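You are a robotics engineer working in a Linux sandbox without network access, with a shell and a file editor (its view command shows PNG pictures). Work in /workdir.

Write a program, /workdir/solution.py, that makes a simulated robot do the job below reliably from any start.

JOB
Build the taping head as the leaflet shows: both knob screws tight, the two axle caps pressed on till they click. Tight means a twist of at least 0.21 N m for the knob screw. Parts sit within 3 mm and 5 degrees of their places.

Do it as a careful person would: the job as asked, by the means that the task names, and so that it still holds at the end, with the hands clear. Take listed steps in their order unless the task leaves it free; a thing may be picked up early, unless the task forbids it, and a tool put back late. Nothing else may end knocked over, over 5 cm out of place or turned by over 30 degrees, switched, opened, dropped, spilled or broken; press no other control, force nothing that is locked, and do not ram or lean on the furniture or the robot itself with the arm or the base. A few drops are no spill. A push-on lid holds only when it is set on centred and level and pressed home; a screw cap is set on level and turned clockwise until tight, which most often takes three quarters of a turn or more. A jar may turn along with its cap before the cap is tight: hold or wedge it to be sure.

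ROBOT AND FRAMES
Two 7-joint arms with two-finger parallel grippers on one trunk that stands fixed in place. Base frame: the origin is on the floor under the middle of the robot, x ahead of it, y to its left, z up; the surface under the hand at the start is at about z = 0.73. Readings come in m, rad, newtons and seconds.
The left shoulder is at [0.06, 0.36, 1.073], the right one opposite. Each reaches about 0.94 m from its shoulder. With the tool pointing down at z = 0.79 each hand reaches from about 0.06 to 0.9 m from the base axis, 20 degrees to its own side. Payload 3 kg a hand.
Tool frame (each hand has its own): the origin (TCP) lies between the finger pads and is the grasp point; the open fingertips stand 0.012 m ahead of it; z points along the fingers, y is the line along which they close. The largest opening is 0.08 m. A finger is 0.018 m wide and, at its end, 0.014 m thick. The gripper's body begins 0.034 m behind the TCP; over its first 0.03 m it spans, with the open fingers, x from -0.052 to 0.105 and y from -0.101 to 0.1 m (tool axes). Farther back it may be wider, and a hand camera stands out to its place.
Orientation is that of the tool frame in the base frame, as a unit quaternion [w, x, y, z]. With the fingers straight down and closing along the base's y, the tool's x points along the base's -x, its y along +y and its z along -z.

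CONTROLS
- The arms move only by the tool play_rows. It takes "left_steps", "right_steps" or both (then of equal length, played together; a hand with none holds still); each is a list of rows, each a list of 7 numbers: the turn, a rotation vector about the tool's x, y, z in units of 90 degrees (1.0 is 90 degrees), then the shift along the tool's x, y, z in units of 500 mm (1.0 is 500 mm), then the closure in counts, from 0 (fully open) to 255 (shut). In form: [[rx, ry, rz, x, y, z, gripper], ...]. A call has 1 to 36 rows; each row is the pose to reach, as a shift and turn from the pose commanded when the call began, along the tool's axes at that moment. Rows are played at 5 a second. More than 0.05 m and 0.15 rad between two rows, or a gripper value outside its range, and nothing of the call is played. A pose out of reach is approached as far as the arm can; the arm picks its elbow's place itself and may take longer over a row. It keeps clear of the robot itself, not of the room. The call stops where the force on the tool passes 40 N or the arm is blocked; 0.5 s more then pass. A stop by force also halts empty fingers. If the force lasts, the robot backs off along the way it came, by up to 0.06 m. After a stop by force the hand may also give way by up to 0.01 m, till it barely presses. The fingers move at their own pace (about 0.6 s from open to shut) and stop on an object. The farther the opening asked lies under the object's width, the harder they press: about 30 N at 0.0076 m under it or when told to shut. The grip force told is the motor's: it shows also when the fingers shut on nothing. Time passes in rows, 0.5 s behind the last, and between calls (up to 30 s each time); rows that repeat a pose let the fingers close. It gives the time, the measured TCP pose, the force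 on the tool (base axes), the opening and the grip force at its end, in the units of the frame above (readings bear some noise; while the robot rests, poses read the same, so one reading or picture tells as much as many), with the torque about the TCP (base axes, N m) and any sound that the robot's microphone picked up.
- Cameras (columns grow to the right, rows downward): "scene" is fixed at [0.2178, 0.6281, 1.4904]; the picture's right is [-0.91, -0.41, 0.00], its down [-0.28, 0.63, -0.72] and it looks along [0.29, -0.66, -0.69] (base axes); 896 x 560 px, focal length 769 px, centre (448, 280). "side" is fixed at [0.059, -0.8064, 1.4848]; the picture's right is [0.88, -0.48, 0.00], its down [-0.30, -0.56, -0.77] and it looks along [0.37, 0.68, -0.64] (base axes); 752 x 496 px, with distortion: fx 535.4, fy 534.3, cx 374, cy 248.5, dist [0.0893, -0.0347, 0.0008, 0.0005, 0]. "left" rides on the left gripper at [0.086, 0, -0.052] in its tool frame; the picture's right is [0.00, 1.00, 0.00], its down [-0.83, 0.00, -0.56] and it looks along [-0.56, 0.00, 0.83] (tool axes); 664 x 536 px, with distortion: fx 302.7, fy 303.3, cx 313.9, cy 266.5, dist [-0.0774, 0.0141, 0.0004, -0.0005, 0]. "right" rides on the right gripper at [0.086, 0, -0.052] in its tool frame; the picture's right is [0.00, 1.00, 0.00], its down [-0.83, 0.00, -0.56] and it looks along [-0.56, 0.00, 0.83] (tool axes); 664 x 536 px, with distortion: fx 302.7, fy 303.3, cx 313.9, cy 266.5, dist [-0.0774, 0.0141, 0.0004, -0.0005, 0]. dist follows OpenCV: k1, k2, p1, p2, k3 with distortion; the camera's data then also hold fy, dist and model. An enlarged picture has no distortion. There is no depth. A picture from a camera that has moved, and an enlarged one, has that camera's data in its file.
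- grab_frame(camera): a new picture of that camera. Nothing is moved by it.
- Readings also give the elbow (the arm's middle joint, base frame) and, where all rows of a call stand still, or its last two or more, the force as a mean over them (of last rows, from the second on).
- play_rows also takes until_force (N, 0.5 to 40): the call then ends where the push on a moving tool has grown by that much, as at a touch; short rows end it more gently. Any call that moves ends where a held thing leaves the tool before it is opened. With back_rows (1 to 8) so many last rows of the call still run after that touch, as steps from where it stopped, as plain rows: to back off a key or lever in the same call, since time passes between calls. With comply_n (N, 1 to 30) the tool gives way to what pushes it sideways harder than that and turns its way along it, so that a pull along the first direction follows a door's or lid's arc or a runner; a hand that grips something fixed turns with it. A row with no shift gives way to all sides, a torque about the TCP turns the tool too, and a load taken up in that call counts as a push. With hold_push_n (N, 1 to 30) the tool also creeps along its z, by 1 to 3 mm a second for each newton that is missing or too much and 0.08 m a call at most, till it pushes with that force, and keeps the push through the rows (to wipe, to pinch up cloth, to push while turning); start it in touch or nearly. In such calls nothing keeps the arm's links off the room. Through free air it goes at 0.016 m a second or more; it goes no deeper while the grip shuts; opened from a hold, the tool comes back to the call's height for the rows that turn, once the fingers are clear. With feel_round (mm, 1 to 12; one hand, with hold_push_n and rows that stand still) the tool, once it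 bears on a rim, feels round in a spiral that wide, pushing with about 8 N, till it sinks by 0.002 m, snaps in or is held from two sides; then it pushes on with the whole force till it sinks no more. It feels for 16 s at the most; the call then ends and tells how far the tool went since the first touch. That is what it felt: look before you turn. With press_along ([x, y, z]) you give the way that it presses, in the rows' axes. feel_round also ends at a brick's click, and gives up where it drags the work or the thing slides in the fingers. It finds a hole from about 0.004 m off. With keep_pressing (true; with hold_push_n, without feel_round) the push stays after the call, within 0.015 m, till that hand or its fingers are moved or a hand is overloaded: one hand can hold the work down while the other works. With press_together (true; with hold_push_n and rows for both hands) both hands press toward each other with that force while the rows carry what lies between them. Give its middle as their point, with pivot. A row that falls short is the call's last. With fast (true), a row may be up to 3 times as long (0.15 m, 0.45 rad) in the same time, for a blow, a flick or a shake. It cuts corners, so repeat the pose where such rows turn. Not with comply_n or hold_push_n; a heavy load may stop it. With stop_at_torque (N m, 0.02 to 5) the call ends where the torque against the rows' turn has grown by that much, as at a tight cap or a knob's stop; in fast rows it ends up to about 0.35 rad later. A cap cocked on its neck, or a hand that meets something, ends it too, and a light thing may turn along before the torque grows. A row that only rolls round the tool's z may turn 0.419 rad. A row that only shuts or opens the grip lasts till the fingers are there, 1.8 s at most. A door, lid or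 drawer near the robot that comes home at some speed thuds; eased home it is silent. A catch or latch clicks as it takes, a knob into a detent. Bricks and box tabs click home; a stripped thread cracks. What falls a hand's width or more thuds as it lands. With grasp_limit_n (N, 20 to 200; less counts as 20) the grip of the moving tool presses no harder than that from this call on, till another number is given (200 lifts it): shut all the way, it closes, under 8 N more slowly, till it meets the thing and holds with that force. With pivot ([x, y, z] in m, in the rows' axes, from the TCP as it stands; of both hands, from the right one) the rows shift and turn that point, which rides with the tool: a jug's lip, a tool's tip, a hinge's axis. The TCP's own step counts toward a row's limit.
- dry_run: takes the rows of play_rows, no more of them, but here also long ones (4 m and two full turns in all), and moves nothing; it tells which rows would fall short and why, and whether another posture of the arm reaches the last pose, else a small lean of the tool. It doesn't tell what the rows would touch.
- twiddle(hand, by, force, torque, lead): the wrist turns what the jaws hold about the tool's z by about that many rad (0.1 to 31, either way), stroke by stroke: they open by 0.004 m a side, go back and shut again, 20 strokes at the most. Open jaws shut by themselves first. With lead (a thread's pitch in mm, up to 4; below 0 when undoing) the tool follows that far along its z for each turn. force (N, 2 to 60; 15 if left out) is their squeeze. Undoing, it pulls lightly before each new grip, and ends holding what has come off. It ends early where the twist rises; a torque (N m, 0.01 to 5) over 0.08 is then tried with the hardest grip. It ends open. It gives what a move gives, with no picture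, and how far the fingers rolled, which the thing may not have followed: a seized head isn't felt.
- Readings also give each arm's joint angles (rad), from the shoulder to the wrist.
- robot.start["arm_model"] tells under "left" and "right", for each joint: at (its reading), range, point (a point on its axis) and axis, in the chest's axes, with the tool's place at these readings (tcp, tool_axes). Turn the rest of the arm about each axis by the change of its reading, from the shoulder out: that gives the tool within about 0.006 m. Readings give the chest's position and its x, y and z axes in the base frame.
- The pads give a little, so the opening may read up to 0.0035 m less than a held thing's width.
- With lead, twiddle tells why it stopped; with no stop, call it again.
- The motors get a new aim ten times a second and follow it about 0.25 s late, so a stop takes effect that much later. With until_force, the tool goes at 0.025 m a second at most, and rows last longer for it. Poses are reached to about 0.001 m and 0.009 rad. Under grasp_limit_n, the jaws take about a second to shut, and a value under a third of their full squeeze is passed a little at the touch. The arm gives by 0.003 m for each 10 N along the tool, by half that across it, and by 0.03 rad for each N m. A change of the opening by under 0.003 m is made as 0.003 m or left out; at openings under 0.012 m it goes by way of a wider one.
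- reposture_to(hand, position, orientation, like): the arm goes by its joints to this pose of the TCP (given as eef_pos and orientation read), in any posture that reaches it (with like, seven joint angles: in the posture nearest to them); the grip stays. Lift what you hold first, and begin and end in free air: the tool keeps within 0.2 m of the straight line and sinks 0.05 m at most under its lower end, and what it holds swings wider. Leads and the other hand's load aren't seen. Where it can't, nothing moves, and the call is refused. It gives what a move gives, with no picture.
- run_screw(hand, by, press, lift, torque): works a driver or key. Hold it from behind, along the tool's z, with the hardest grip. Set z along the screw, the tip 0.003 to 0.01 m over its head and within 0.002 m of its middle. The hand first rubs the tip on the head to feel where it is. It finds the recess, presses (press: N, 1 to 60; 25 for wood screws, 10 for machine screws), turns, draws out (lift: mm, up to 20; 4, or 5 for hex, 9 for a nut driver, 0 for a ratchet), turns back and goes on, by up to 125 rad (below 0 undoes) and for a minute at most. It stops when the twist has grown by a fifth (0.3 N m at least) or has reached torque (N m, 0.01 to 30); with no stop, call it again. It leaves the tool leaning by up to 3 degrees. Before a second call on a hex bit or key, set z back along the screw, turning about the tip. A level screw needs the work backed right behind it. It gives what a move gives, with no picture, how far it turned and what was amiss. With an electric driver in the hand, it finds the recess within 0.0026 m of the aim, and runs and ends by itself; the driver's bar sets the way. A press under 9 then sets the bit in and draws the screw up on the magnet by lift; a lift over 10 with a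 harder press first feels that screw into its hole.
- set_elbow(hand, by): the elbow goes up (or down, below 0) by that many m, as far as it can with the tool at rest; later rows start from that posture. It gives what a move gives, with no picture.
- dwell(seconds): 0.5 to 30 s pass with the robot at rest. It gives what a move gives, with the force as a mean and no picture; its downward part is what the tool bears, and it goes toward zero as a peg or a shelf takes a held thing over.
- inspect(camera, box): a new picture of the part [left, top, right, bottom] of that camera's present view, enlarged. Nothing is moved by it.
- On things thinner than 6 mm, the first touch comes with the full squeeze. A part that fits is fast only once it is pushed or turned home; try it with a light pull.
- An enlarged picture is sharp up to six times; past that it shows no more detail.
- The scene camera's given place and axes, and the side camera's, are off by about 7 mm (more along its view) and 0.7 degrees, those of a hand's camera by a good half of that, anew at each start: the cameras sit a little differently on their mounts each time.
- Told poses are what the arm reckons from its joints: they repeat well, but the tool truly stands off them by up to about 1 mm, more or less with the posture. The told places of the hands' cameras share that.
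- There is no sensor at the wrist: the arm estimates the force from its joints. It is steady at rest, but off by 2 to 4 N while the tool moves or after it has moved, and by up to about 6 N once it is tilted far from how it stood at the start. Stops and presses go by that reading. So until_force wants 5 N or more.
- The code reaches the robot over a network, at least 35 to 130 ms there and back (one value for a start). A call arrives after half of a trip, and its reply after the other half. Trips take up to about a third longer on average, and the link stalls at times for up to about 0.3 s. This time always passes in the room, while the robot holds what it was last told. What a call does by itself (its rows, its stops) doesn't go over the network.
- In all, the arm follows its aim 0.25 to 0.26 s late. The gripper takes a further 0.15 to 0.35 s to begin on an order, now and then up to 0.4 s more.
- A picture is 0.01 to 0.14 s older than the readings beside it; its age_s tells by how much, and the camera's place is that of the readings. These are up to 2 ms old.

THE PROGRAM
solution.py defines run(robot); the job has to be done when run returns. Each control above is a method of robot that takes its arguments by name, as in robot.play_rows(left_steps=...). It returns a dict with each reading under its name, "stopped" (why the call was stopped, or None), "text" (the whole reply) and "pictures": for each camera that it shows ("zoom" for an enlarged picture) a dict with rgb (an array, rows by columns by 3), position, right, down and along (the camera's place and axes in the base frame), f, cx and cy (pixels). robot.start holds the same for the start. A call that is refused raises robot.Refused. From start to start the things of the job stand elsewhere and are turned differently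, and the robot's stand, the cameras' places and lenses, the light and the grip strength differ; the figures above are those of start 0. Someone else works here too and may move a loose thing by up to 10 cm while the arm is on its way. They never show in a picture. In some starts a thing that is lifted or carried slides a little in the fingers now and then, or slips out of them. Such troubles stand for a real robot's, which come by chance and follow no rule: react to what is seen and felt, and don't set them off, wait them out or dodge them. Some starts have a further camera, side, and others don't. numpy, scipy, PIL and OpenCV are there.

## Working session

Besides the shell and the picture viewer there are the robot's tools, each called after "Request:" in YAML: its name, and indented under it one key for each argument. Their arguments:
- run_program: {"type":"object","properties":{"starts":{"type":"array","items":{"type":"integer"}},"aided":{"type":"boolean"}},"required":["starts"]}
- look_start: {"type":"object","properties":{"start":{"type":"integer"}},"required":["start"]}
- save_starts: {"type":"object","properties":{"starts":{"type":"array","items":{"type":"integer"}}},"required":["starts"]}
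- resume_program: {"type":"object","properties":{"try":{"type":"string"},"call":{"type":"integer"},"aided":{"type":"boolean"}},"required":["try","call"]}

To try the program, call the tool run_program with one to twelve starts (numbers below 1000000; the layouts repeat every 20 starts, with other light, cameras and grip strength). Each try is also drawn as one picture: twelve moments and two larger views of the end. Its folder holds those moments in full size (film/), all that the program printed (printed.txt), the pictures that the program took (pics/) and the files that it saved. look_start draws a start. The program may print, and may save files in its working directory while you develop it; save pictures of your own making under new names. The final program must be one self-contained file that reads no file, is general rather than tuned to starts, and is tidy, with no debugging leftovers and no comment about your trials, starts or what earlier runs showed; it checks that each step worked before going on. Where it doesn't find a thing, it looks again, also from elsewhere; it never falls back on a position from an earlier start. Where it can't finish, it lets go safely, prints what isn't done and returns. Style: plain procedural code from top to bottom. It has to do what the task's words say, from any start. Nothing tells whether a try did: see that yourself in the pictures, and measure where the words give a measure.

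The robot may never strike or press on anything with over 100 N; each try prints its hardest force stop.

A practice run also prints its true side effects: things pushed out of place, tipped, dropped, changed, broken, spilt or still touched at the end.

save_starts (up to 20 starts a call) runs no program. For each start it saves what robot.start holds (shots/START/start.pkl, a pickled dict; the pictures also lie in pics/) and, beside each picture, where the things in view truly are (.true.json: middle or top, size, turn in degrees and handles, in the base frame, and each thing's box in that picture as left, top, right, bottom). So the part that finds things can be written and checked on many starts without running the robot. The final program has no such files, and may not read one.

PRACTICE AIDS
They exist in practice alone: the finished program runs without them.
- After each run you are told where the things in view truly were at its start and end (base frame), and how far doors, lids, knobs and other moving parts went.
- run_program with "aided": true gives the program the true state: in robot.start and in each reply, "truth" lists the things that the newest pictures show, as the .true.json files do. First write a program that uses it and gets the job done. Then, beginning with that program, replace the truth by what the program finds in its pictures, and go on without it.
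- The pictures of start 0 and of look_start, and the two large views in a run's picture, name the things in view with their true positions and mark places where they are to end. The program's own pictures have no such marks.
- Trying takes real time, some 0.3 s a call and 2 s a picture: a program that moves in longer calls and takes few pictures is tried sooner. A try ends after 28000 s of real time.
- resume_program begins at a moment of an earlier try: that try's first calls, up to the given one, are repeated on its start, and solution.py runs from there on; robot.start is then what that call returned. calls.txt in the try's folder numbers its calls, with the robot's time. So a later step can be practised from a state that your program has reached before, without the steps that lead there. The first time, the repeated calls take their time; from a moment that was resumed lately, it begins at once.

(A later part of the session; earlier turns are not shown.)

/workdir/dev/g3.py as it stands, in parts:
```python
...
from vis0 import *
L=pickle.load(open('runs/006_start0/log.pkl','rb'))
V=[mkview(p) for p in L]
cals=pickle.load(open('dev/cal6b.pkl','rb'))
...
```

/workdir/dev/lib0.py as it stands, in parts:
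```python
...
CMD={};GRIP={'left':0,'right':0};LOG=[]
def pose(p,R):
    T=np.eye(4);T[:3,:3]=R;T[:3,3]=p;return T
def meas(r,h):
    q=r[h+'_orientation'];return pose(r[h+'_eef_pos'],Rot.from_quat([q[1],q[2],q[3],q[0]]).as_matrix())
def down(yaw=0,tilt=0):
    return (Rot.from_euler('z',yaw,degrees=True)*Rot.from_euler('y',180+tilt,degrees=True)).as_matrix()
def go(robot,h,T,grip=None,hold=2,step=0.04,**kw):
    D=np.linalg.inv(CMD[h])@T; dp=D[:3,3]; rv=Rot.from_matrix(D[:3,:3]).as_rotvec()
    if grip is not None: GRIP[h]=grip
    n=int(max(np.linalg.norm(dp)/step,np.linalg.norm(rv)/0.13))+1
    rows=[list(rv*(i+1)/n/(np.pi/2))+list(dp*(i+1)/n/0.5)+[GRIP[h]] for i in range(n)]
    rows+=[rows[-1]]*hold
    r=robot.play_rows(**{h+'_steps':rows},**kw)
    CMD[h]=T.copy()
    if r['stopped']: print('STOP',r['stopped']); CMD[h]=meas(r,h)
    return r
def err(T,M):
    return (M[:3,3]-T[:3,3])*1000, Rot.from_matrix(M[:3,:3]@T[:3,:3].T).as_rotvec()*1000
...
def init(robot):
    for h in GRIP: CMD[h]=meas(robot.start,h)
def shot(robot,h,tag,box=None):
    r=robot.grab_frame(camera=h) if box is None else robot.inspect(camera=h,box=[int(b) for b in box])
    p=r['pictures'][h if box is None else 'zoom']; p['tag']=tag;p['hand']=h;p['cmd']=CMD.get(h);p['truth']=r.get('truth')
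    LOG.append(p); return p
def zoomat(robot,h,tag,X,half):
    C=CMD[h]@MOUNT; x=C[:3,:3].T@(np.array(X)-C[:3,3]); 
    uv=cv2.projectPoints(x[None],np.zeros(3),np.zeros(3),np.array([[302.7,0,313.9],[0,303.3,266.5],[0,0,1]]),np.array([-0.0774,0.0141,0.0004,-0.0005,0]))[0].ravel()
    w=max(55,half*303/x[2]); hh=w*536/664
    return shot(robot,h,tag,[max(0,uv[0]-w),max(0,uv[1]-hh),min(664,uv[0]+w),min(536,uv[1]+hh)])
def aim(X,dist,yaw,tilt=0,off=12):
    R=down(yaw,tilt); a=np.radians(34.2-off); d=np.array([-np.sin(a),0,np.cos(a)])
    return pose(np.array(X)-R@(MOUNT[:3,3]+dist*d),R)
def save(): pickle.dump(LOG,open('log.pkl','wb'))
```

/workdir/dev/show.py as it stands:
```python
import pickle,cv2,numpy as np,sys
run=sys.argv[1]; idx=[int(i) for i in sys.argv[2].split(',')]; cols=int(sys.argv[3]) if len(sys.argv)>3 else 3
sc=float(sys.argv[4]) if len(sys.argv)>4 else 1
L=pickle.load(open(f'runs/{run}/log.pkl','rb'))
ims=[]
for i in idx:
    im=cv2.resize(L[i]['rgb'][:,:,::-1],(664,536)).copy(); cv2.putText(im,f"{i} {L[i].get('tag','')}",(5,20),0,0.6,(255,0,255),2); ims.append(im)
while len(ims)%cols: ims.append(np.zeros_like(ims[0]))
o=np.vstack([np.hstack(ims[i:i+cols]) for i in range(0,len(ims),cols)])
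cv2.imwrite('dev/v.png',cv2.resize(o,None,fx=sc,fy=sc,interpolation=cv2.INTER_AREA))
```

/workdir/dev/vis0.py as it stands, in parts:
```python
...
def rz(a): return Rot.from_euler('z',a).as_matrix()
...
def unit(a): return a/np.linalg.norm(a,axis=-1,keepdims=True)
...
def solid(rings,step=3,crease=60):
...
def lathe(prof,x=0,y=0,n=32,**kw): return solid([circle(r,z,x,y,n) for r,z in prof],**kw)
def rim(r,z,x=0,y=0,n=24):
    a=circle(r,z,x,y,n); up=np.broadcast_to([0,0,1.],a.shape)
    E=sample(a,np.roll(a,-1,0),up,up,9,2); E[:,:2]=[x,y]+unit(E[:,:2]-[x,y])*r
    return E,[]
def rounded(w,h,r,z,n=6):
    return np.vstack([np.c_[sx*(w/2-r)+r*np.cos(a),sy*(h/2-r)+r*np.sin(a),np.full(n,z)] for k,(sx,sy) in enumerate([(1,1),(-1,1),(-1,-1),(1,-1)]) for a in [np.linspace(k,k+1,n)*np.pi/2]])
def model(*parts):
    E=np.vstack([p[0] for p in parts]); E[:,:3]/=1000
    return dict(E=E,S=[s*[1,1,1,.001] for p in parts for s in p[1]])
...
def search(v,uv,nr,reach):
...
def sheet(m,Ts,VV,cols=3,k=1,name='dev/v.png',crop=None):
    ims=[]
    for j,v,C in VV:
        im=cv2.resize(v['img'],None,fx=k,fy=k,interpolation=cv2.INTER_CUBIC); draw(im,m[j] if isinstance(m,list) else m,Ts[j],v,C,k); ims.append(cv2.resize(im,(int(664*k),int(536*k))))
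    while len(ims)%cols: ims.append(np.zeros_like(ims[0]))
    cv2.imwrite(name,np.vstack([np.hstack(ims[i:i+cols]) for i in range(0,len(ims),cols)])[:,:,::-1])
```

View /workdir/dev/v.png

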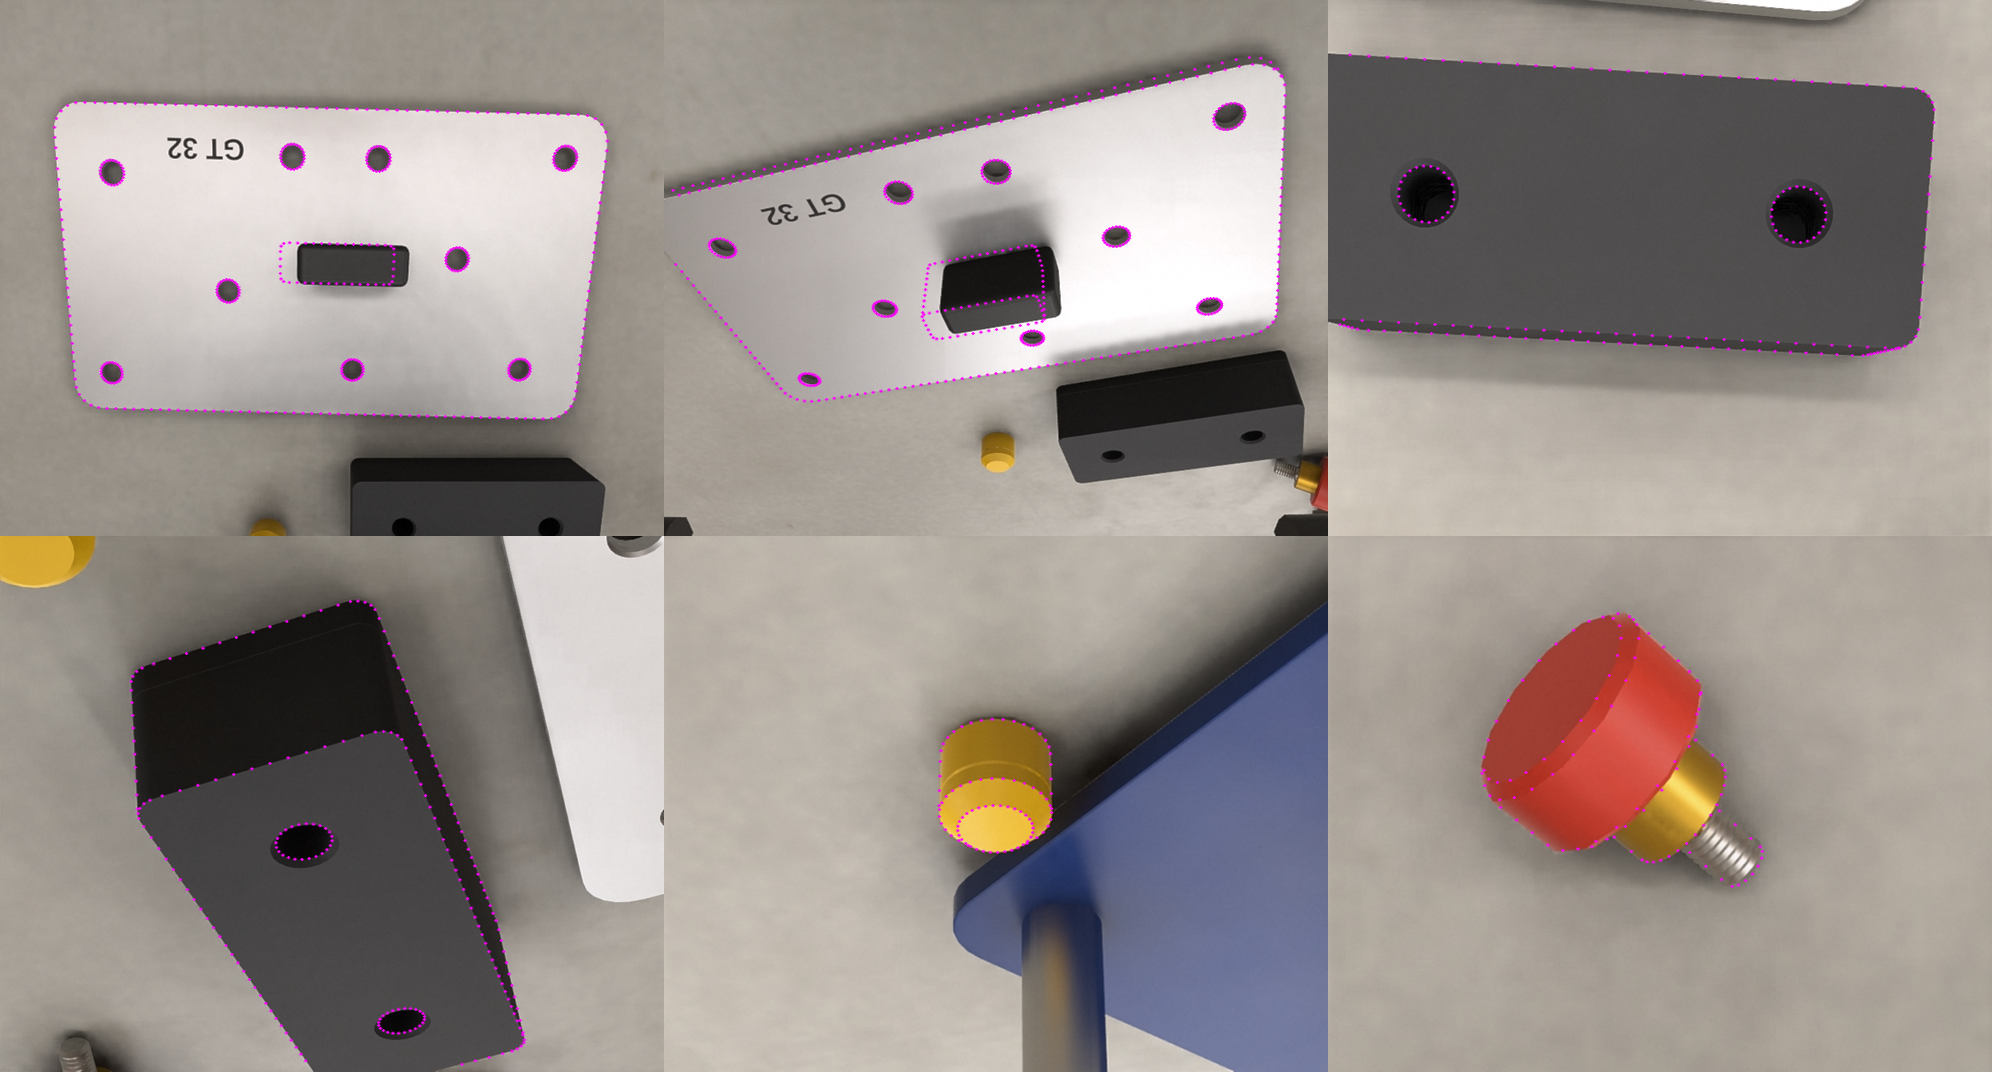

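```bash
cd /workdir; cat > dev/g4.py <<'E'
exec(open('dev/g3.py').read().split("run('plate'")[0])
run('plate',plate,[5,12,5,5,44,15,31,-10,-2,230,130],pose([0.4558,-0.4545,0.7303],rz(np.radians(-91.5))),[1,1,0,0,0,1],V[34:37],[],reaches=(1,1,.5,.3))
def ray(k,uv):
    v=V[k];u=cv2.undistortPoints(np.array([[uv]],float),v['K'],np.array(L[k]['dist'])).ravel();C=v['T']@cals['right'];return C[:3,3],unit(C[:3,:3]@np.r_[u,1])
def tri(*rs):
    A=sum(np.eye(3)-np.outer(d,d) for o,d in rs);return np.linalg.solve(A,sum((np.eye(3)-np.outer(d,d))@o for o,d in rs))
A=[(1038,858),(1235,862),(1252,1012),(1012,1012)];B=[(1494,796),(1673,893),(1656,1020),(1406,976)]
P=np.array([tri(ray(40,((a[0]-929.6)/.7,(a[1]-750.4)/.7)),ray(41,((b[0]-1394.4)/.7,(b[1]-750.4)/.7))) for a,b in zip(A,B)]);print(P)
x=unit(P[0]-P[1]);x[2]=0;y=unit(P[3]+P[2]-P[0]-P[1]);y=unit(y-x*(x@y))
def board(g): return model(solid([rounded(g[0],g[1],1,-2,2)+[0,g[1]/2,0],rounded(g[0],g[1],1,0,2)+[0,g[1]/2,0]],step=7.7))
run('easel',board,[np.linalg.norm(P[0]-P[1])*1000,np.linalg.norm(P[3]-P[0])*1000],pose((P[0]+P[1])/2,np.array([x,y,np.cross(x,y)]).T),[1,1,1,1,1,1],V[40:43],[0,1,2],reaches=(8,5,3,2,1,1),gs=20)
print(TT[-1])
sheet(ms,TT,VVs,3,1)
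E
python3 dev/g4.py
python3 - <<'E'
s=open('/workdir/dev/lib0.py').read()
s=s.replace("""    if r['stopped']: print('STOP',r['stopped']); CMD[h]=meas(r,h)
""","""    e=err(T,meas(r,h))
    if r['stopped'] or np.linalg.norm(e[0])>3 or np.linalg.norm(e[1])>20: print('STOP',r['stopped'],e,r['text'][:600]); CMD[h]=meas(r,h)
""")
open('/workdir/dev/lib0.py','w').write(s)
E
cat > dev/e3.py <<'E'
def run(robot):
    init(robot); t0=time.time()
    def view(h,tag,X,d,yaw,tilt,off,half):
        T=aim(X,d,yaw,tilt,off); assert T[2,3]>0.85,(tag,T[2,3])
        go(robot,h,T,hold=4); zoomat(robot,h,tag,X,half)
    go(robot,'right',pose([0.40,-0.55,1.05],down()))
    h='left'
    def rows(Ts):
        out=[]
        for T in Ts:
            D=np.linalg.inv(CMD[h])@T; out.append(list(Rot.from_matrix(D[:3,:3]).as_rotvec()/(np.pi/2))+list(D[:3,3]/.5)+[0])
        return out
    r=robot.dry_run(left_steps=rows([pose([.4,.2,.9],down()),pose([0.232,0.26,0.938],down(-40,-20)),pose([.4,.2,.9],down(100)),pose([.4,.2,.9],down(170))]));print(r)
    r=robot.dry_run(left_steps=rows([pose([.4,.2,.9],down()),pose([.4,.2,.9],down(-170))]));print(r)
    r=robot.dry_run(left_steps=rows([pose([.4,.2,.9],down()),pose([.4,-.45,1.0],down(-40))]));print(r)
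    for tag,X,half in [('sleeve',[0.491,0.192,0.77],.05),('guide',[0.335,0.174,0.77],.05),('wiper',[0.649,0.198,0.77],.05),('press',[0.58,0.057,0.77],.05),('bushup',[0.415,0.152,0.74],.03),('chute',[0.466,0.263,0.77],.06),('bush',[0.321,-0.161,0.74],.03)]:
        view(h,tag,X,.24,0,22,12,half)
        view(h,tag,X,.3,-130 if tag in('guide','bush') else 20 if tag in('wiper','press') else -170 if tag=='bushup' else -70,-15,3,half)
        view(h,tag,X,.26,-90,0,12,half)
    go(robot,h,pose([0.45,0.3,.93],down()),hold=4)
    for g in (0,160,255):
        r=go(robot,h,CMD[h],grip=g,hold=8); p=shot(robot,h,'fing');p['gap']=r['left_finger_gap'];print(g,p['gap']); p=shot(robot,h,'fingz',[110,250,520,536]);p['gap']=r['left_finger_gap']
    GRIP[h]=0
    go(robot,h,pose([0.45,0.10,.93],down(0)),hold=4)
    go(robot,'right',aim([0.45,0.10,.97],.33,90,-40,12),hold=4); p=zoomat(robot,'right','hand',[0.45,0.1,.97],.13); p['other']=CMD[h]
    go(robot,h,pose([0.45,0.10,.93],down(-90)),hold=4);p=zoomat(robot,'right','hand',[0.45,0.1,.97],.13); p['other']=CMD[h]
    print('real',time.time()-t0)
    save()
E
cat dev/lib0.py dev/e3.py > solution.py
```

```text
median px 0.2060187517693552 n 1403
plate [  4.78  11.55   4.95   4.86  43.37  15.62  29.37 -10.03  -2.11 229.93 129.85] [ 0.4559 -0.4545  0.7303] -91.50539267646049 1.2074182697257333e-06
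[[ 0.7092 -0.3103  0.7368]
 [ 0.7138  0.1114  0.719 ]
 [ 0.871   0.1173  0.99  ]
 [ 0.8496 -0.3139  1.0002]]
median px 0.08160732038450846 n 558
easel [412.59 293.06] [ 0.7088 -0.1052  0.7373] -89.38874966732104 60.007189839891126
[[ 0.0107  0.5003 -0.865   0.7088]
 [-0.999   0.0074 -0.0081 -0.1052]
 [ 0.0023  0.8658  0.4999  0.7373]
 [ 0.      0.      0.      1.    ]]
```

Request:
run_program:
  starts: [0]

```text
start 0: the program ran to its end; ended at 102 s after 61 calls; force stops 0; side effects: none; picture: runs/007_start0/film.png
truly, at the start (base frame, m): head frame middle [0.445, -0.008, 0.778], turned -85.0 degrees; spacer sleeve middle [0.491, 0.192, 0.764], turned -99.0 degrees; spacer sleeve middle [0.689, 0.316, 0.764], turned 137.0 degrees; guide roller middle [0.421, 0.236, 0.763], turned 148.0 degrees; guide roller middle [0.336, -0.032, 0.763], turned -83.0 degrees; guide roller middle [0.335, 0.174, 0.763], turned 112.0 degrees; wiper roller middle [0.649, 0.198, 0.763], turned -75.0 degrees; press roller middle [0.58, 0.057, 0.758], turned -97.0 degrees; flanged bush middle [0.321, -0.161, 0.739], turned 178.0 degrees; flanged bush middle [0.415, 0.152, 0.739], turned -76.0 degrees; tape chute middle [0.466, 0.263, 0.763], turned -85.0 degrees; cover plate middle [0.455, -0.454, 0.746], turned -92.0 degrees; knob screw middle [0.648, -0.326, 0.74], turned -102.0 degrees; knob screw middle [0.575, -0.257, 0.74], turned 71.0 degrees; axle cap middle [0.512, -0.185, 0.738], turned 26.0 degrees; axle cap middle [0.583, -0.485, 0.738], turned -34.0 degrees
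truly, at the end (base frame, m): head frame middle [0.445, -0.008, 0.778], turned -85.0 degrees; spacer sleeve middle [0.491, 0.192, 0.764], turned -99.0 degrees; spacer sleeve middle [0.689, 0.316, 0.764], turned 137.0 degrees; guide roller middle [0.421, 0.236, 0.763], turned 148.0 degrees; guide roller middle [0.336, -0.032, 0.763], turned -83.0 degrees; guide roller middle [0.335, 0.174, 0.763], turned 112.0 degrees; wiper roller middle [0.649, 0.198, 0.763], turned -75.0 degrees; press roller middle [0.58, 0.057, 0.758], turned -97.0 degrees; flanged bush middle [0.321, -0.161, 0.739], turned 178.0 degrees; flanged bush middle [0.415, 0.152, 0.739], turned -76.0 degrees; tape chute middle [0.466, 0.263, 0.763], turned -85.0 degrees; cover plate middle [0.455, -0.454, 0.746], turned -92.0 degrees; knob screw middle [0.648, -0.326, 0.74], turned -102.0 degrees; knob screw middle [0.575, -0.257, 0.74], turned 71.0 degrees; axle cap middle [0.512, -0.185, 0.738], turned 26.0 degrees; axle cap middle [0.583, -0.485, 0.738], turned -34.0 degrees
{'stopped': None, 'text': 'left hand would fall short: row 2, 3, 4 (row 2: joint 4 at its end (1 is at the shoulder); short by 0.098 m and 0.419 rad; another posture of the arm reaches the last pose)', 'left hand would fall short': 'row 2, 3, 4 (row 2: joint 4 at its end (1 is at the shoulder); short by 0.098 m and 0.419 rad; another posture of the arm reaches the last pose)', 'pictures': {}}
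{'stopped': None, 'text': 'every row is in reach', 'every row is in reach': '', 'pictures': {}}
{'stopped': None, 'text': 'left hand would fall short: row 2 (row 2: the arm is stretched; short by 0.09 m and 0.105 rad; no clear posture reaches the last pose from here)', 'left hand would fall short': 'row 2 (row 2: the arm is stretched; short by 0.09 m and 0.105 rad; no clear posture reaches the last pose from here)', 'pictures': {}}
0 0.0802
160 0.0296
255 0.0
real 55.823121309280396
```

```bash
cd /workdir; cat > dev/g5.py <<'E'
exec(open('dev/g3.py').read().split("run('plate'")[0].replace('006_start0','007_start0'))
Z=0.7303;M=[1,1,0,0,0,0]
def tube(g):
    r,c,h,rh,d=g
    return model(lathe([(r-c,0),(r,c),(r,h-c),(r-c,h)],crease=40),rim(rh,h-d))
run('sleeve',tube,[11,.5,68,7.7,1.5],pose([0.491,0.192,Z]),M,V[0:3],[1],reaches=(2,1,.5,.3,.3))
run('guide',tube,[12,.8,66,4.5,1.5],pose([0.335,0.174,Z]),M,V[3:6],[],reaches=(2,1,.5,.3,.3))
run('wiper',tube,[17,.8,66,4.5,1.5],pose([0.649,0.198,Z]),M,V[6:9],[1],reaches=(2,1,.5,.3,.3))
run('press',tube,[24,.8,57,8.5,1.5],pose([0.58,0.057,Z]),M,V[9:12],[1],reaches=(2,1,.5,.3,.3))
def bushup(g):
    r,t,rs,rh,d=g
    return model(lathe([(rs,0),(rs,18-t)]),lathe([(r,18-t),(r,18)]),rim(rh,18-d))
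run('bushup',bushup,[15,4,8,4.5,1],pose([0.415,0.152,Z]),M,V[12:15],[1],reaches=(2,1,.5,.3,.3))
def bush(g):
    r,t,rs,rh,d=g
    return model(lathe([(r,0),(r,t)]),lathe([(rs,t),(rs,18)]),rim(rh,18-d))
run('bush',bush,[15,4,8,4.5,1],pose([0.321,-0.161,Z]),M,V[18:21],[1],reaches=(2,1,.5,.3,.3))
def chute(g):
    w,y0,y1,y2,rh,d=g
    x=np.linspace(w,-w,9); o=np.vstack([[[-w,y0],[w,y0]],np.c_[x,y2-(y2-y1)*(x/w)**2]])
    return model(solid([np.c_[o,np.full(11,z)] for z in(0,66)],step=3.1),rim(rh,66-d,18,0),rim(rh,66-d,-18,0))
run('chute',chute,[29,-8,5,13,4.5,1.5],pose([0.464,0.263,Z],rz(np.radians(-85))),[1,1,0,0,0,1],V[15:18],[2],reaches=(3,2,1,.5,.3,.3))
sheet(ms,TT,VVs,3,.9)
E
python3 dev/g5.py; cp dev/v.png dev/v2.png; python3 dev/show.py 007_start0 22,24,26,27,28 3 0.9
```

```text
median px 0.13597753141531044 n 378
sleeve [11.02  0.7  68.11  7.43  1.61] [0.4903 0.1918 0.7303] 0.0 0.0
median px 0.1367218309714503 n 486
guide [12.04  0.01 65.59  4.34  0.7 ] [0.3333 0.1747 0.7303] 0.0 0.0
median px 0.13273890512483622 n 486
wiper [17.05 -0.01 64.75  4.34  0.7 ] [0.6479 0.1978 0.7303] 0.0 0.0
median px 0.20245487593091382 n 562
press [24.03 -0.   56.03  8.34  0.81] [0.5791 0.0573 0.7303] 0.0 0.0
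median px 0.9303879635392049 n 220
bushup [14.7   3.72  6.6   4.81  0.6 ] [0.4145 0.1518 0.7303] 0.0 0.0
median px 0.7771014356144201 n 342
bush [14.66  5.07  7.68  4.76  0.63] [ 0.32   -0.1605  0.7303] 0.0 0.0
median px 0.23034194470426664 n 464
chute [28.91 -9.03  2.42 12.02  4.47  1.14] [0.4634 0.2627 0.7303] -84.93364065684223 1.4787793334710982e-06
```

View /workdir/dev/v2.png

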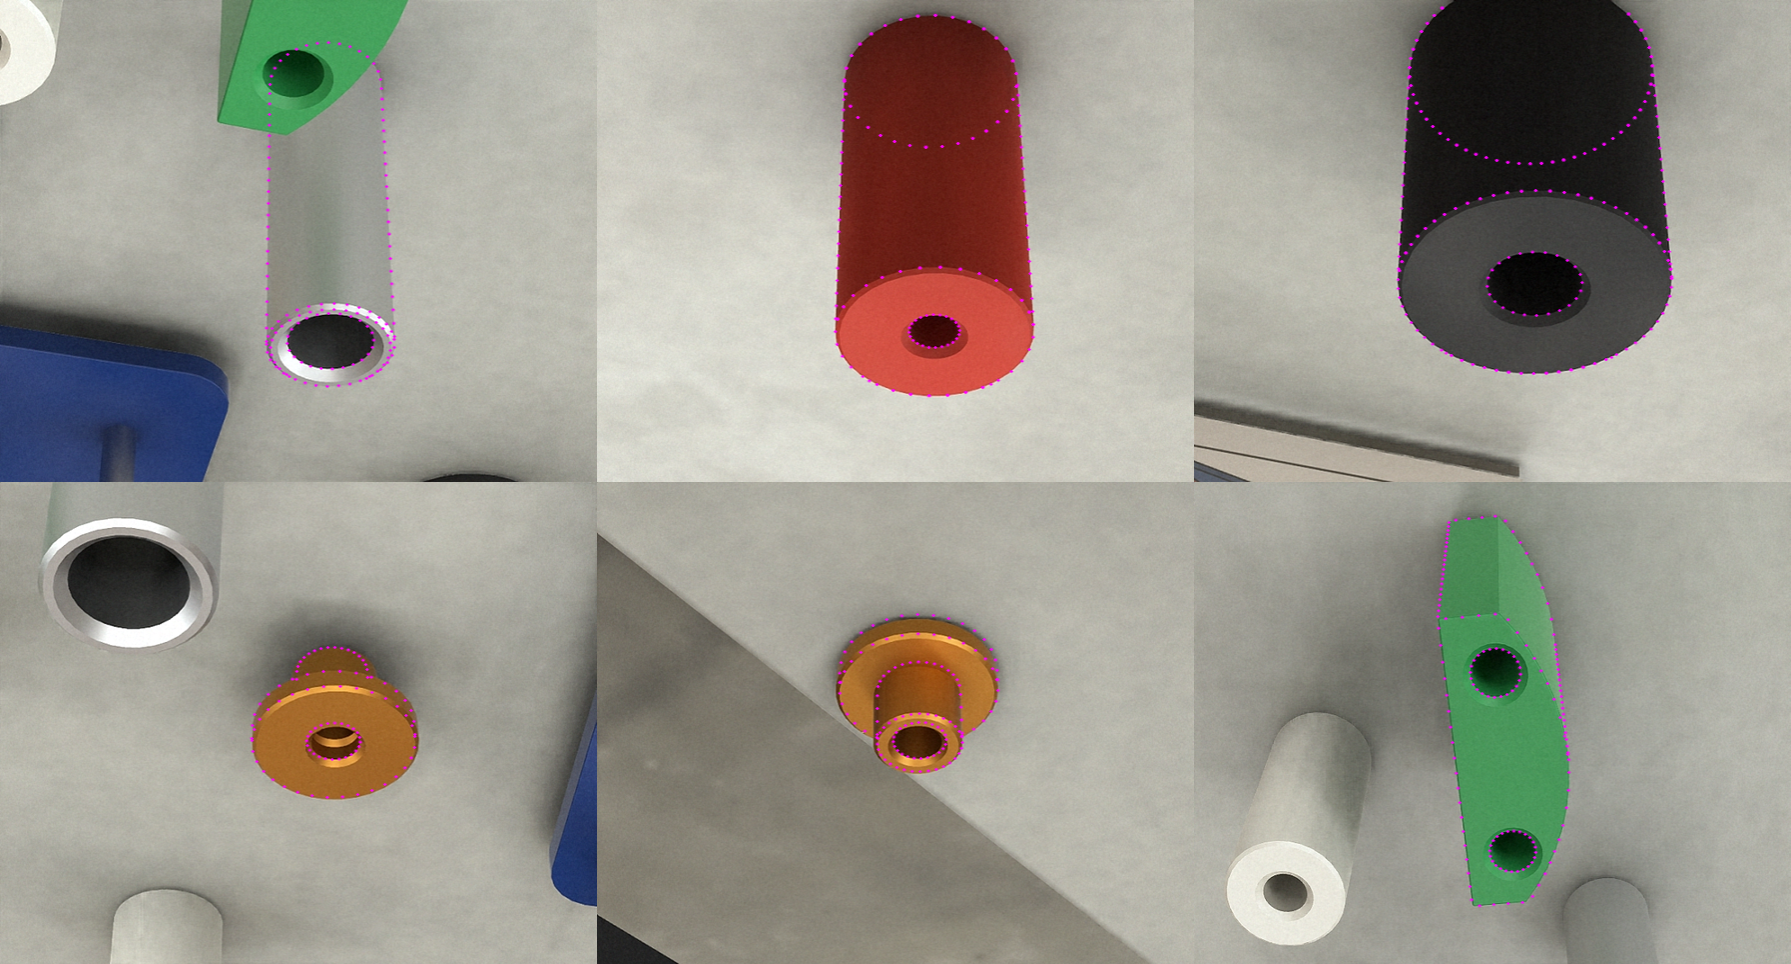

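View /workdir/dev/v.png

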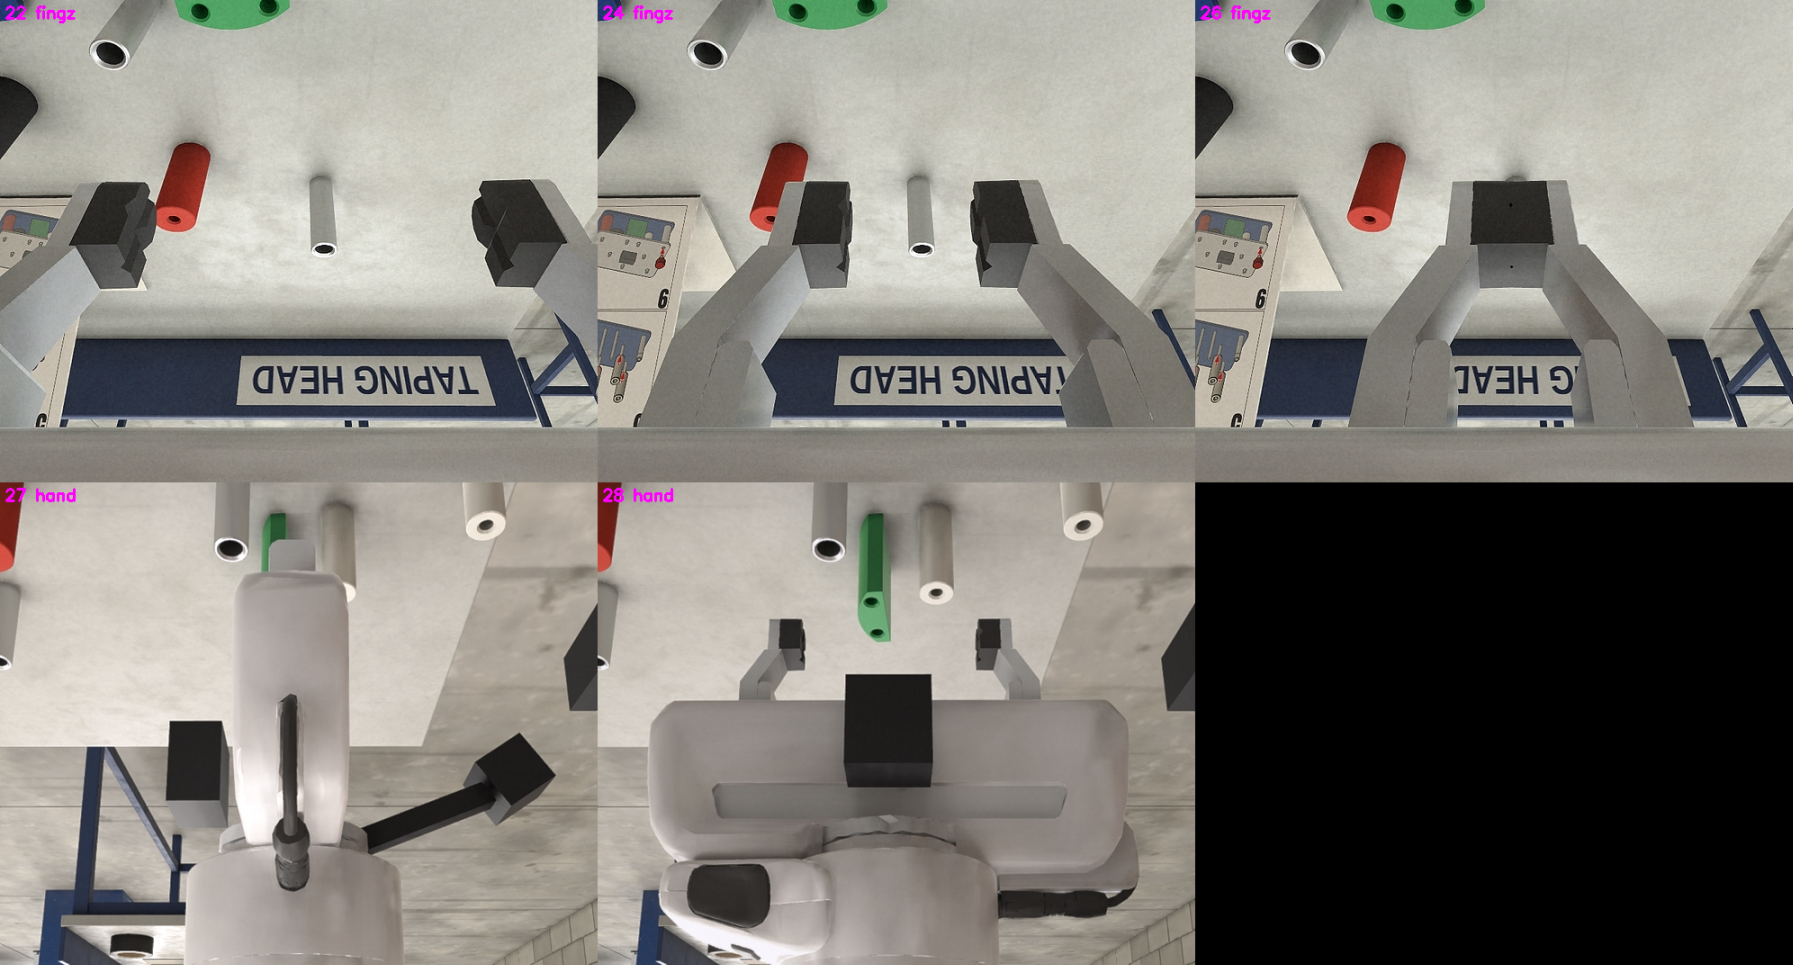

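```bash
cd /workdir; cat > dev/g6.py <<'E'
exec(open('dev/g3.py').read().split("run('plate'")[0].replace('006_start0','007_start0'))
def hit(k,uv,axis,val):
    v=V[k];C=np.linalg.inv(L[k]['other'])@v['T']@cals['right'];uv=((uv[0]-(597.6 if k==28 else 0))/.9,(uv[1]-482.4)/.9)
    d=C[:3,:3]@np.linalg.inv(v['K'])@np.r_[uv,1];return ((C[:3,3]+d*(val-C[axis,3])/d[axis])*1000).round(1)
print('sidebox',[hit(28,u,0,-0.052) for u in[(846,674),(932,674),(843,762),(933,763)]])
print('sidebox',[hit(27,u,1,-0.016) for u in[(169,722),(222,722),(166,800),(222,800)]])
print('cam',[hit(27,u,1,-0.015) for u in[(520,734),(477,764),(555,775),(512,804)]])
print('bracket',[hit(27,u,1,-0.005) for u in[(366,828),(484,783)]])
print('body',[hit(27,u,1,-0.095) for u in[(243,573),(338,573),(235,595),(347,595),(234,740),(349,740)]])
print('body',[hit(28,u,0,-0.02) for u in[(668,702),(1110,702),(650,740),(1128,740),(1136,890),(660,880)]])
print('finger',[hit(28,u,0,-0.009) for u in[(770,620),(803,620),(768,648),(740,682),(740,698),(976,620),(1010,620),(1013,648),(1040,682)]])
E
python3 dev/g6.py
cat > dev/e4.py <<'E'
def run(robot):
    init(robot)
    go(robot,'left',pose([0.40,0.55,1.05],down()))
    h='right'
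    go(robot,h,pose([0.50,-0.36,0.95],down()))
    def rows(Ts):
        out=[]
        for T in Ts:
            D=np.linalg.inv(CMD[h])@T; out.append(list(Rot.from_matrix(D[:3,:3]).as_rotvec()/(np.pi/2))+list(D[:3,3]/.5)+[0])
        return out
    for b in (-40,0,30,60):
      u=np.array([np.cos(np.radians(b)),np.sin(np.radians(b)),0])
      for z in (0.745,0.79,0.86,0.93):
        for ds in (np.arange(0.36,0.16,-0.01),np.arange(0.70,0.88,0.01)):
            Ts=[pose(np.array([0.06,-0.36,z])+d*u,down(b)) for d in np.r_[0.45,ds]]
            r=robot.dry_run(right_steps=rows(Ts)); t=r['text']
            import re
            m=re.search(r'row (\d+)',t)
            print(b,z,round(ds[int(m.group(1))-2],2) if m else 'all',t[t.find('('):][:170])
E
cat dev/lib0.py dev/e4.py > solution.py
```

```text
sidebox [array([-52. ,  17.5, -47.5]), array([-52. , -14.3, -47.6]), array([-52. ,  18. , -83.1]), array([-52. , -14.1, -83.6])]
sidebox [array([-53.2, -16. , -47.7]), array([-31. , -16. , -47.8]), array([-52.7, -16. , -82.8]), array([-30.1, -16. , -82.8])]
cam [array([ 93.5, -15. , -53. ]), array([ 74.6, -15. , -66.7]), array([106.3, -15. , -71.6]), array([ 87.5, -15. , -84.4])]
bracket [array([ 29. ,  -5. , -90.9]), array([ 79.6,  -5. , -70.7])]
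body [array([-16.5, -95. , -38.5]), array([ 13.5, -95. , -38.6]), array([-18.8, -95. , -46.7]), array([ 16.2, -95. , -46.7]), array([-18. , -95. , -96.6]), array([ 15.8, -95. , -96.7])]
body [array([-20. ,  93.8, -40.5]), array([-20. , -89.9, -40.8]), array([-20. ,  99.7, -57.9]), array([-20. , -95.8, -58.3]), array([ -20. ,  -93.2, -121.9]), array([ -20. ,   90.4, -117.5])]
finger [array([-9. , 55.5,  7. ]), array([-9. , 40.7,  7. ]), array([-9. , 55.7, -7.4]), array([ -9. ,  67.2, -24.4]), array([ -9. ,  66.7, -32.2]), array([ -9. , -36.9,   6.8]), array([ -9. , -52.2,   6.8]), array([ -9. , -52.8,  -7.6]), array([ -9. , -63.8, -24.6])]
```

Request:
run_program:
  starts: [0]

```text
start 0: the program ran to its end; ended at 6 s after 34 calls; force stops 0; side effects: none; picture: runs/008_start0/film.png
truly, at the start (base frame, m): head frame middle [0.445, -0.008, 0.778], turned -85.0 degrees; spacer sleeve middle [0.491, 0.192, 0.764], turned -99.0 degrees; spacer sleeve middle [0.689, 0.316, 0.764], turned 137.0 degrees; guide roller middle [0.421, 0.236, 0.763], turned 148.0 degrees; guide roller middle [0.336, -0.032, 0.763], turned -83.0 degrees; guide roller middle [0.335, 0.174, 0.763], turned 112.0 degrees; wiper roller middle [0.649, 0.198, 0.763], turned -75.0 degrees; press roller middle [0.58, 0.057, 0.758], turned -97.0 degrees; flanged bush middle [0.321, -0.161, 0.739], turned 178.0 degrees; flanged bush middle [0.415, 0.152, 0.739], turned -76.0 degrees; tape chute middle [0.466, 0.263, 0.763], turned -85.0 degrees; cover plate middle [0.455, -0.454, 0.746], turned -92.0 degrees; knob screw middle [0.648, -0.326, 0.74], turned -102.0 degrees; knob screw middle [0.575, -0.257, 0.74], turned 71.0 degrees; axle cap middle [0.512, -0.185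, 0.738], turned 26.0 degrees; axle cap middle [0.583, -0.485, 0.738], turned -34.0 degrees
truly, at the end (base frame, m): head frame middle [0.445, -0.008, 0.778], turned -85.0 degrees; spacer sleeve middle [0.491, 0.192, 0.764], turned -99.0 degrees; spacer sleeve middle [0.689, 0.316, 0.764], turned 137.0 degrees; guide roller middle [0.421, 0.236, 0.763], turned 148.0 degrees; guide roller middle [0.336, -0.032, 0.763], turned -83.0 degrees; guide roller middle [0.335, 0.174, 0.763], turned 112.0 degrees; wiper roller middle [0.649, 0.198, 0.763], turned -75.0 degrees; press roller middle [0.58, 0.057, 0.758], turned -97.0 degrees; flanged bush middle [0.321, -0.161, 0.739], turned 178.0 degrees; flanged bush middle [0.415, 0.152, 0.739], turned -76.0 degrees; tape chute middle [0.466, 0.263, 0.763], turned -85.0 degrees; cover plate middle [0.455, -0.454, 0.746], turned -92.0 degrees; knob screw middle [0.648, -0.326, 0.74], turned -102.0 degrees; knob screw middle [0.575, -0.257, 0.74], turned 71.0 degrees; axle cap middle [0.512, -0.185, 0.738], turned 26.0 degrees; axle cap middle [0.583, -0.485, 0.738], turned -34.0 degrees
; short by 0.005 m and 0.0 rad; no clear posture reaches the last pose from here)
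30 0.745 0.21 (row 17: the arm would meet the robot's body; short by 0.004 m and 0.0 rad; no clear posture reaches the last pose from here; it does with the tool turned by [-0.262, 0.4
30 0.745 0.81 (row 13: the arm is stretched; short by 0.013 m and 0.0 rad; no clear posture reaches the last pose from here)
30 0.79 0.2 (row 18: joint 3, 4 at its end (1 is at the shoulder); short by 0.01 m and 0.0 rad; no clear posture reaches the last pose from here; it does with the tool turned by [-0.
30 0.79 0.81 (row 13: the arm is stretched; short by 0.007 m and 0.0 rad; no clear posture reaches the last pose from here)
30 0.86 0.25 (row 13: joint 4 at its end (1 is at the shoulder); short by 0.009 m and 0.0 rad; no clear posture reaches the last pose from here; it does with the tool turned by [-0.24
30 0.86 0.82 (row 14: the arm is stretched; short by 0.013 m and 0.0 rad; no clear posture reaches the last pose from here)
30 0.93 0.24 (row 14: joint 2, 4 at its end (1 is at the shoulder); short by 0.007 m and 0.0 rad; no clear posture reaches the last pose from here; it does with the tool turned by [-0
30 0.93 0.81 (row 13: the arm is stretched; short by 0.006 m and 0.0 rad; no clear posture reaches the last pose from here)
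60 0.745 0.3 (row 8: the arm would meet the robot's body; short by 0.012 m and 0.0 rad; no clear posture reaches the last pose from here)
60 0.745 0.8 (row 12: the arm is stretched; short by 0.003 m and 0.0 rad; no clear posture reaches the last pose from here)
60 0.79 0.2 (row 18: joint 3, 4 at its end (1 is at the shoulder); short by 0.01 m and 0.0 rad; no clear posture reaches the last pose from here; it does with the tool turned by [-0.
60 0.79 0.81 (row 13: the arm is stretched; short by 0.007 m and 0.0 rad; no clear posture reaches the last pose from here)
60 0.86 0.25 (row 13: joint 4 at its end (1 is at the shoulder); short by 0.009 m and 0.0 rad; no clear posture reaches the last pose from here; it does with the tool turned by [-0.24
60 0.86 0.82 (row 14: the arm is stretched; short by 0.013 m and 0.0 rad; no clear posture reaches the last pose from here)
60 0.93 0.24 (row 14: joint 2, 4 at its end (1 is at the shoulder); short by 0.007 m and 0.0 rad; no clear posture reaches the last pose from here; it does with the tool turned by [-0
60 0.93 0.81 (row 13: the arm is stretched; short by 0.006 m and 0.0 rad; no clear posture reaches the last pose from here)
```

```bash
cd /workdir; cut -c1-90 runs/008_start0/printed.txt | head -16
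```

```text
-40 0.745 0.2 (row 18: joint 4, 6 at its end (1 is at the shoulder); short by 0.012 m and 
-40 0.745 0.81 (row 13: the arm is stretched; short by 0.013 m and 0.0 rad; no clear postu
-40 0.79 0.21 (row 17: joint 4 at its end (1 is at the shoulder); short by 0.01 m and 0.0 
-40 0.79 0.81 (row 13: the arm is stretched; short by 0.007 m and 0.0 rad; no clear postur
-40 0.86 0.25 (row 13: joint 4 at its end (1 is at the shoulder); short by 0.009 m and 0.0
-40 0.86 0.82 (row 14: the arm is stretched; short by 0.012 m and 0.0 rad; no clear postur
-40 0.93 0.24 (row 14: joint 2, 4 at its end (1 is at the shoulder); short by 0.007 m and 
-40 0.93 0.81 (row 13: the arm is stretched; short by 0.005 m and 0.0 rad; no clear postur
0 0.745 0.2 (row 18: joint 4, 6 at its end (1 is at the shoulder); short by 0.012 m and 0.
0 0.745 0.81 (row 13: the arm is stretched; short by 0.013 m and 0.0 rad; no clear posture
0 0.79 0.2 (row 18: joint 3, 4 at its end (1 is at the shoulder); short by 0.01 m and 0.0 
0 0.79 0.81 (row 13: the arm is stretched; short by 0.007 m and 0.0 rad; no clear posture 
0 0.86 0.25 (row 13: joint 4 at its end (1 is at the shoulder); short by 0.009 m and 0.0 r
0 0.86 0.82 (row 14: the arm is stretched; short by 0.013 m and 0.0 rad; no clear posture 
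0 0.93 0.24 (row 14: joint 2, 4 at its end (1 is at the shoulder); short by 0.007 m and 0.
0 0.93 0.81 (row 13: the arm is stretched; short by 0.005 m and 0.0 rad; no clear posture 
```

```bash
cd /workdir; cat > dev/truth.py <<'E'
import json,glob,numpy as np
def truth(s):
    th={}
    for f in glob.glob(f'/workdir/shots/{s%20}/pics/*.true.json'):
        for t in json.load(open(f))['things']: th[(t['name'],tuple(t['centre']))]=t
    return list(th.values())
E
cat > dev/reach.py <<'E'
import sys; sys.path.insert(0,'dev')
from truth import *
SH={'L':np.array([.06,.36]),'R':np.array([.06,-.36])}
DEST={'guide roller':[(-88,42),(-12,44),(-56,-6)],'press roller':[(44,10)],'flanged bush':[(44,10)],'tape chute':[(-2,-46)],'wiper roller':[(92,-38)],'spacer sleeve':[(-98,-48),(98,48)],'knob screw':[(-98,-48),(98,48)],'axle cap':[(44,10),(92,-38)],'cover plate':[(-10,-2)]}
for s in range(20):
    th=truth(s); f=[t for t in th if t['name']=='head frame'][0]; a=np.radians(f['yaw']); R=np.array([[np.cos(a),-np.sin(a)],[np.sin(a),np.cos(a)]])
    out=[]
    for t in th:
        if t is f: continue
        d={h:np.linalg.norm(t['centre'][:2]-SH[h]) for h in SH}
        ds=[{h:np.linalg.norm(f['centre'][:2]+R@p/1000-SH[h]) for h in SH} for p in np.array(DEST[t['name']])]
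        ok=[any(.31<d[h]<.78 and .31<e[h]<.78 for h in SH) for e in ds]
        if not all(ok): out.append(f"{t['name'].split()[0]}({d['L']:.2f},{d['R']:.2f}){''.join('+' if o else '-' for o in ok)}")
    print(s,' '.join(out))
E
python3 dev/reach.py
```

```text
0 
1 
2 cover(0.80,0.25)-
3 spacer(0.73,0.95)+- spacer(0.69,0.86)+- axle(0.96,0.78)--
4 
5 
6 
7 guide(0.30,0.80)---
8 wiper(0.29,0.64)- cover(0.93,0.31)- axle(0.89,0.46)+-
9 
10 cover(0.83,0.29)-
11 
12 
13 
14 
15 press(0.31,0.84)-
16 
17 cover(0.85,0.28)-
18 
19 
```

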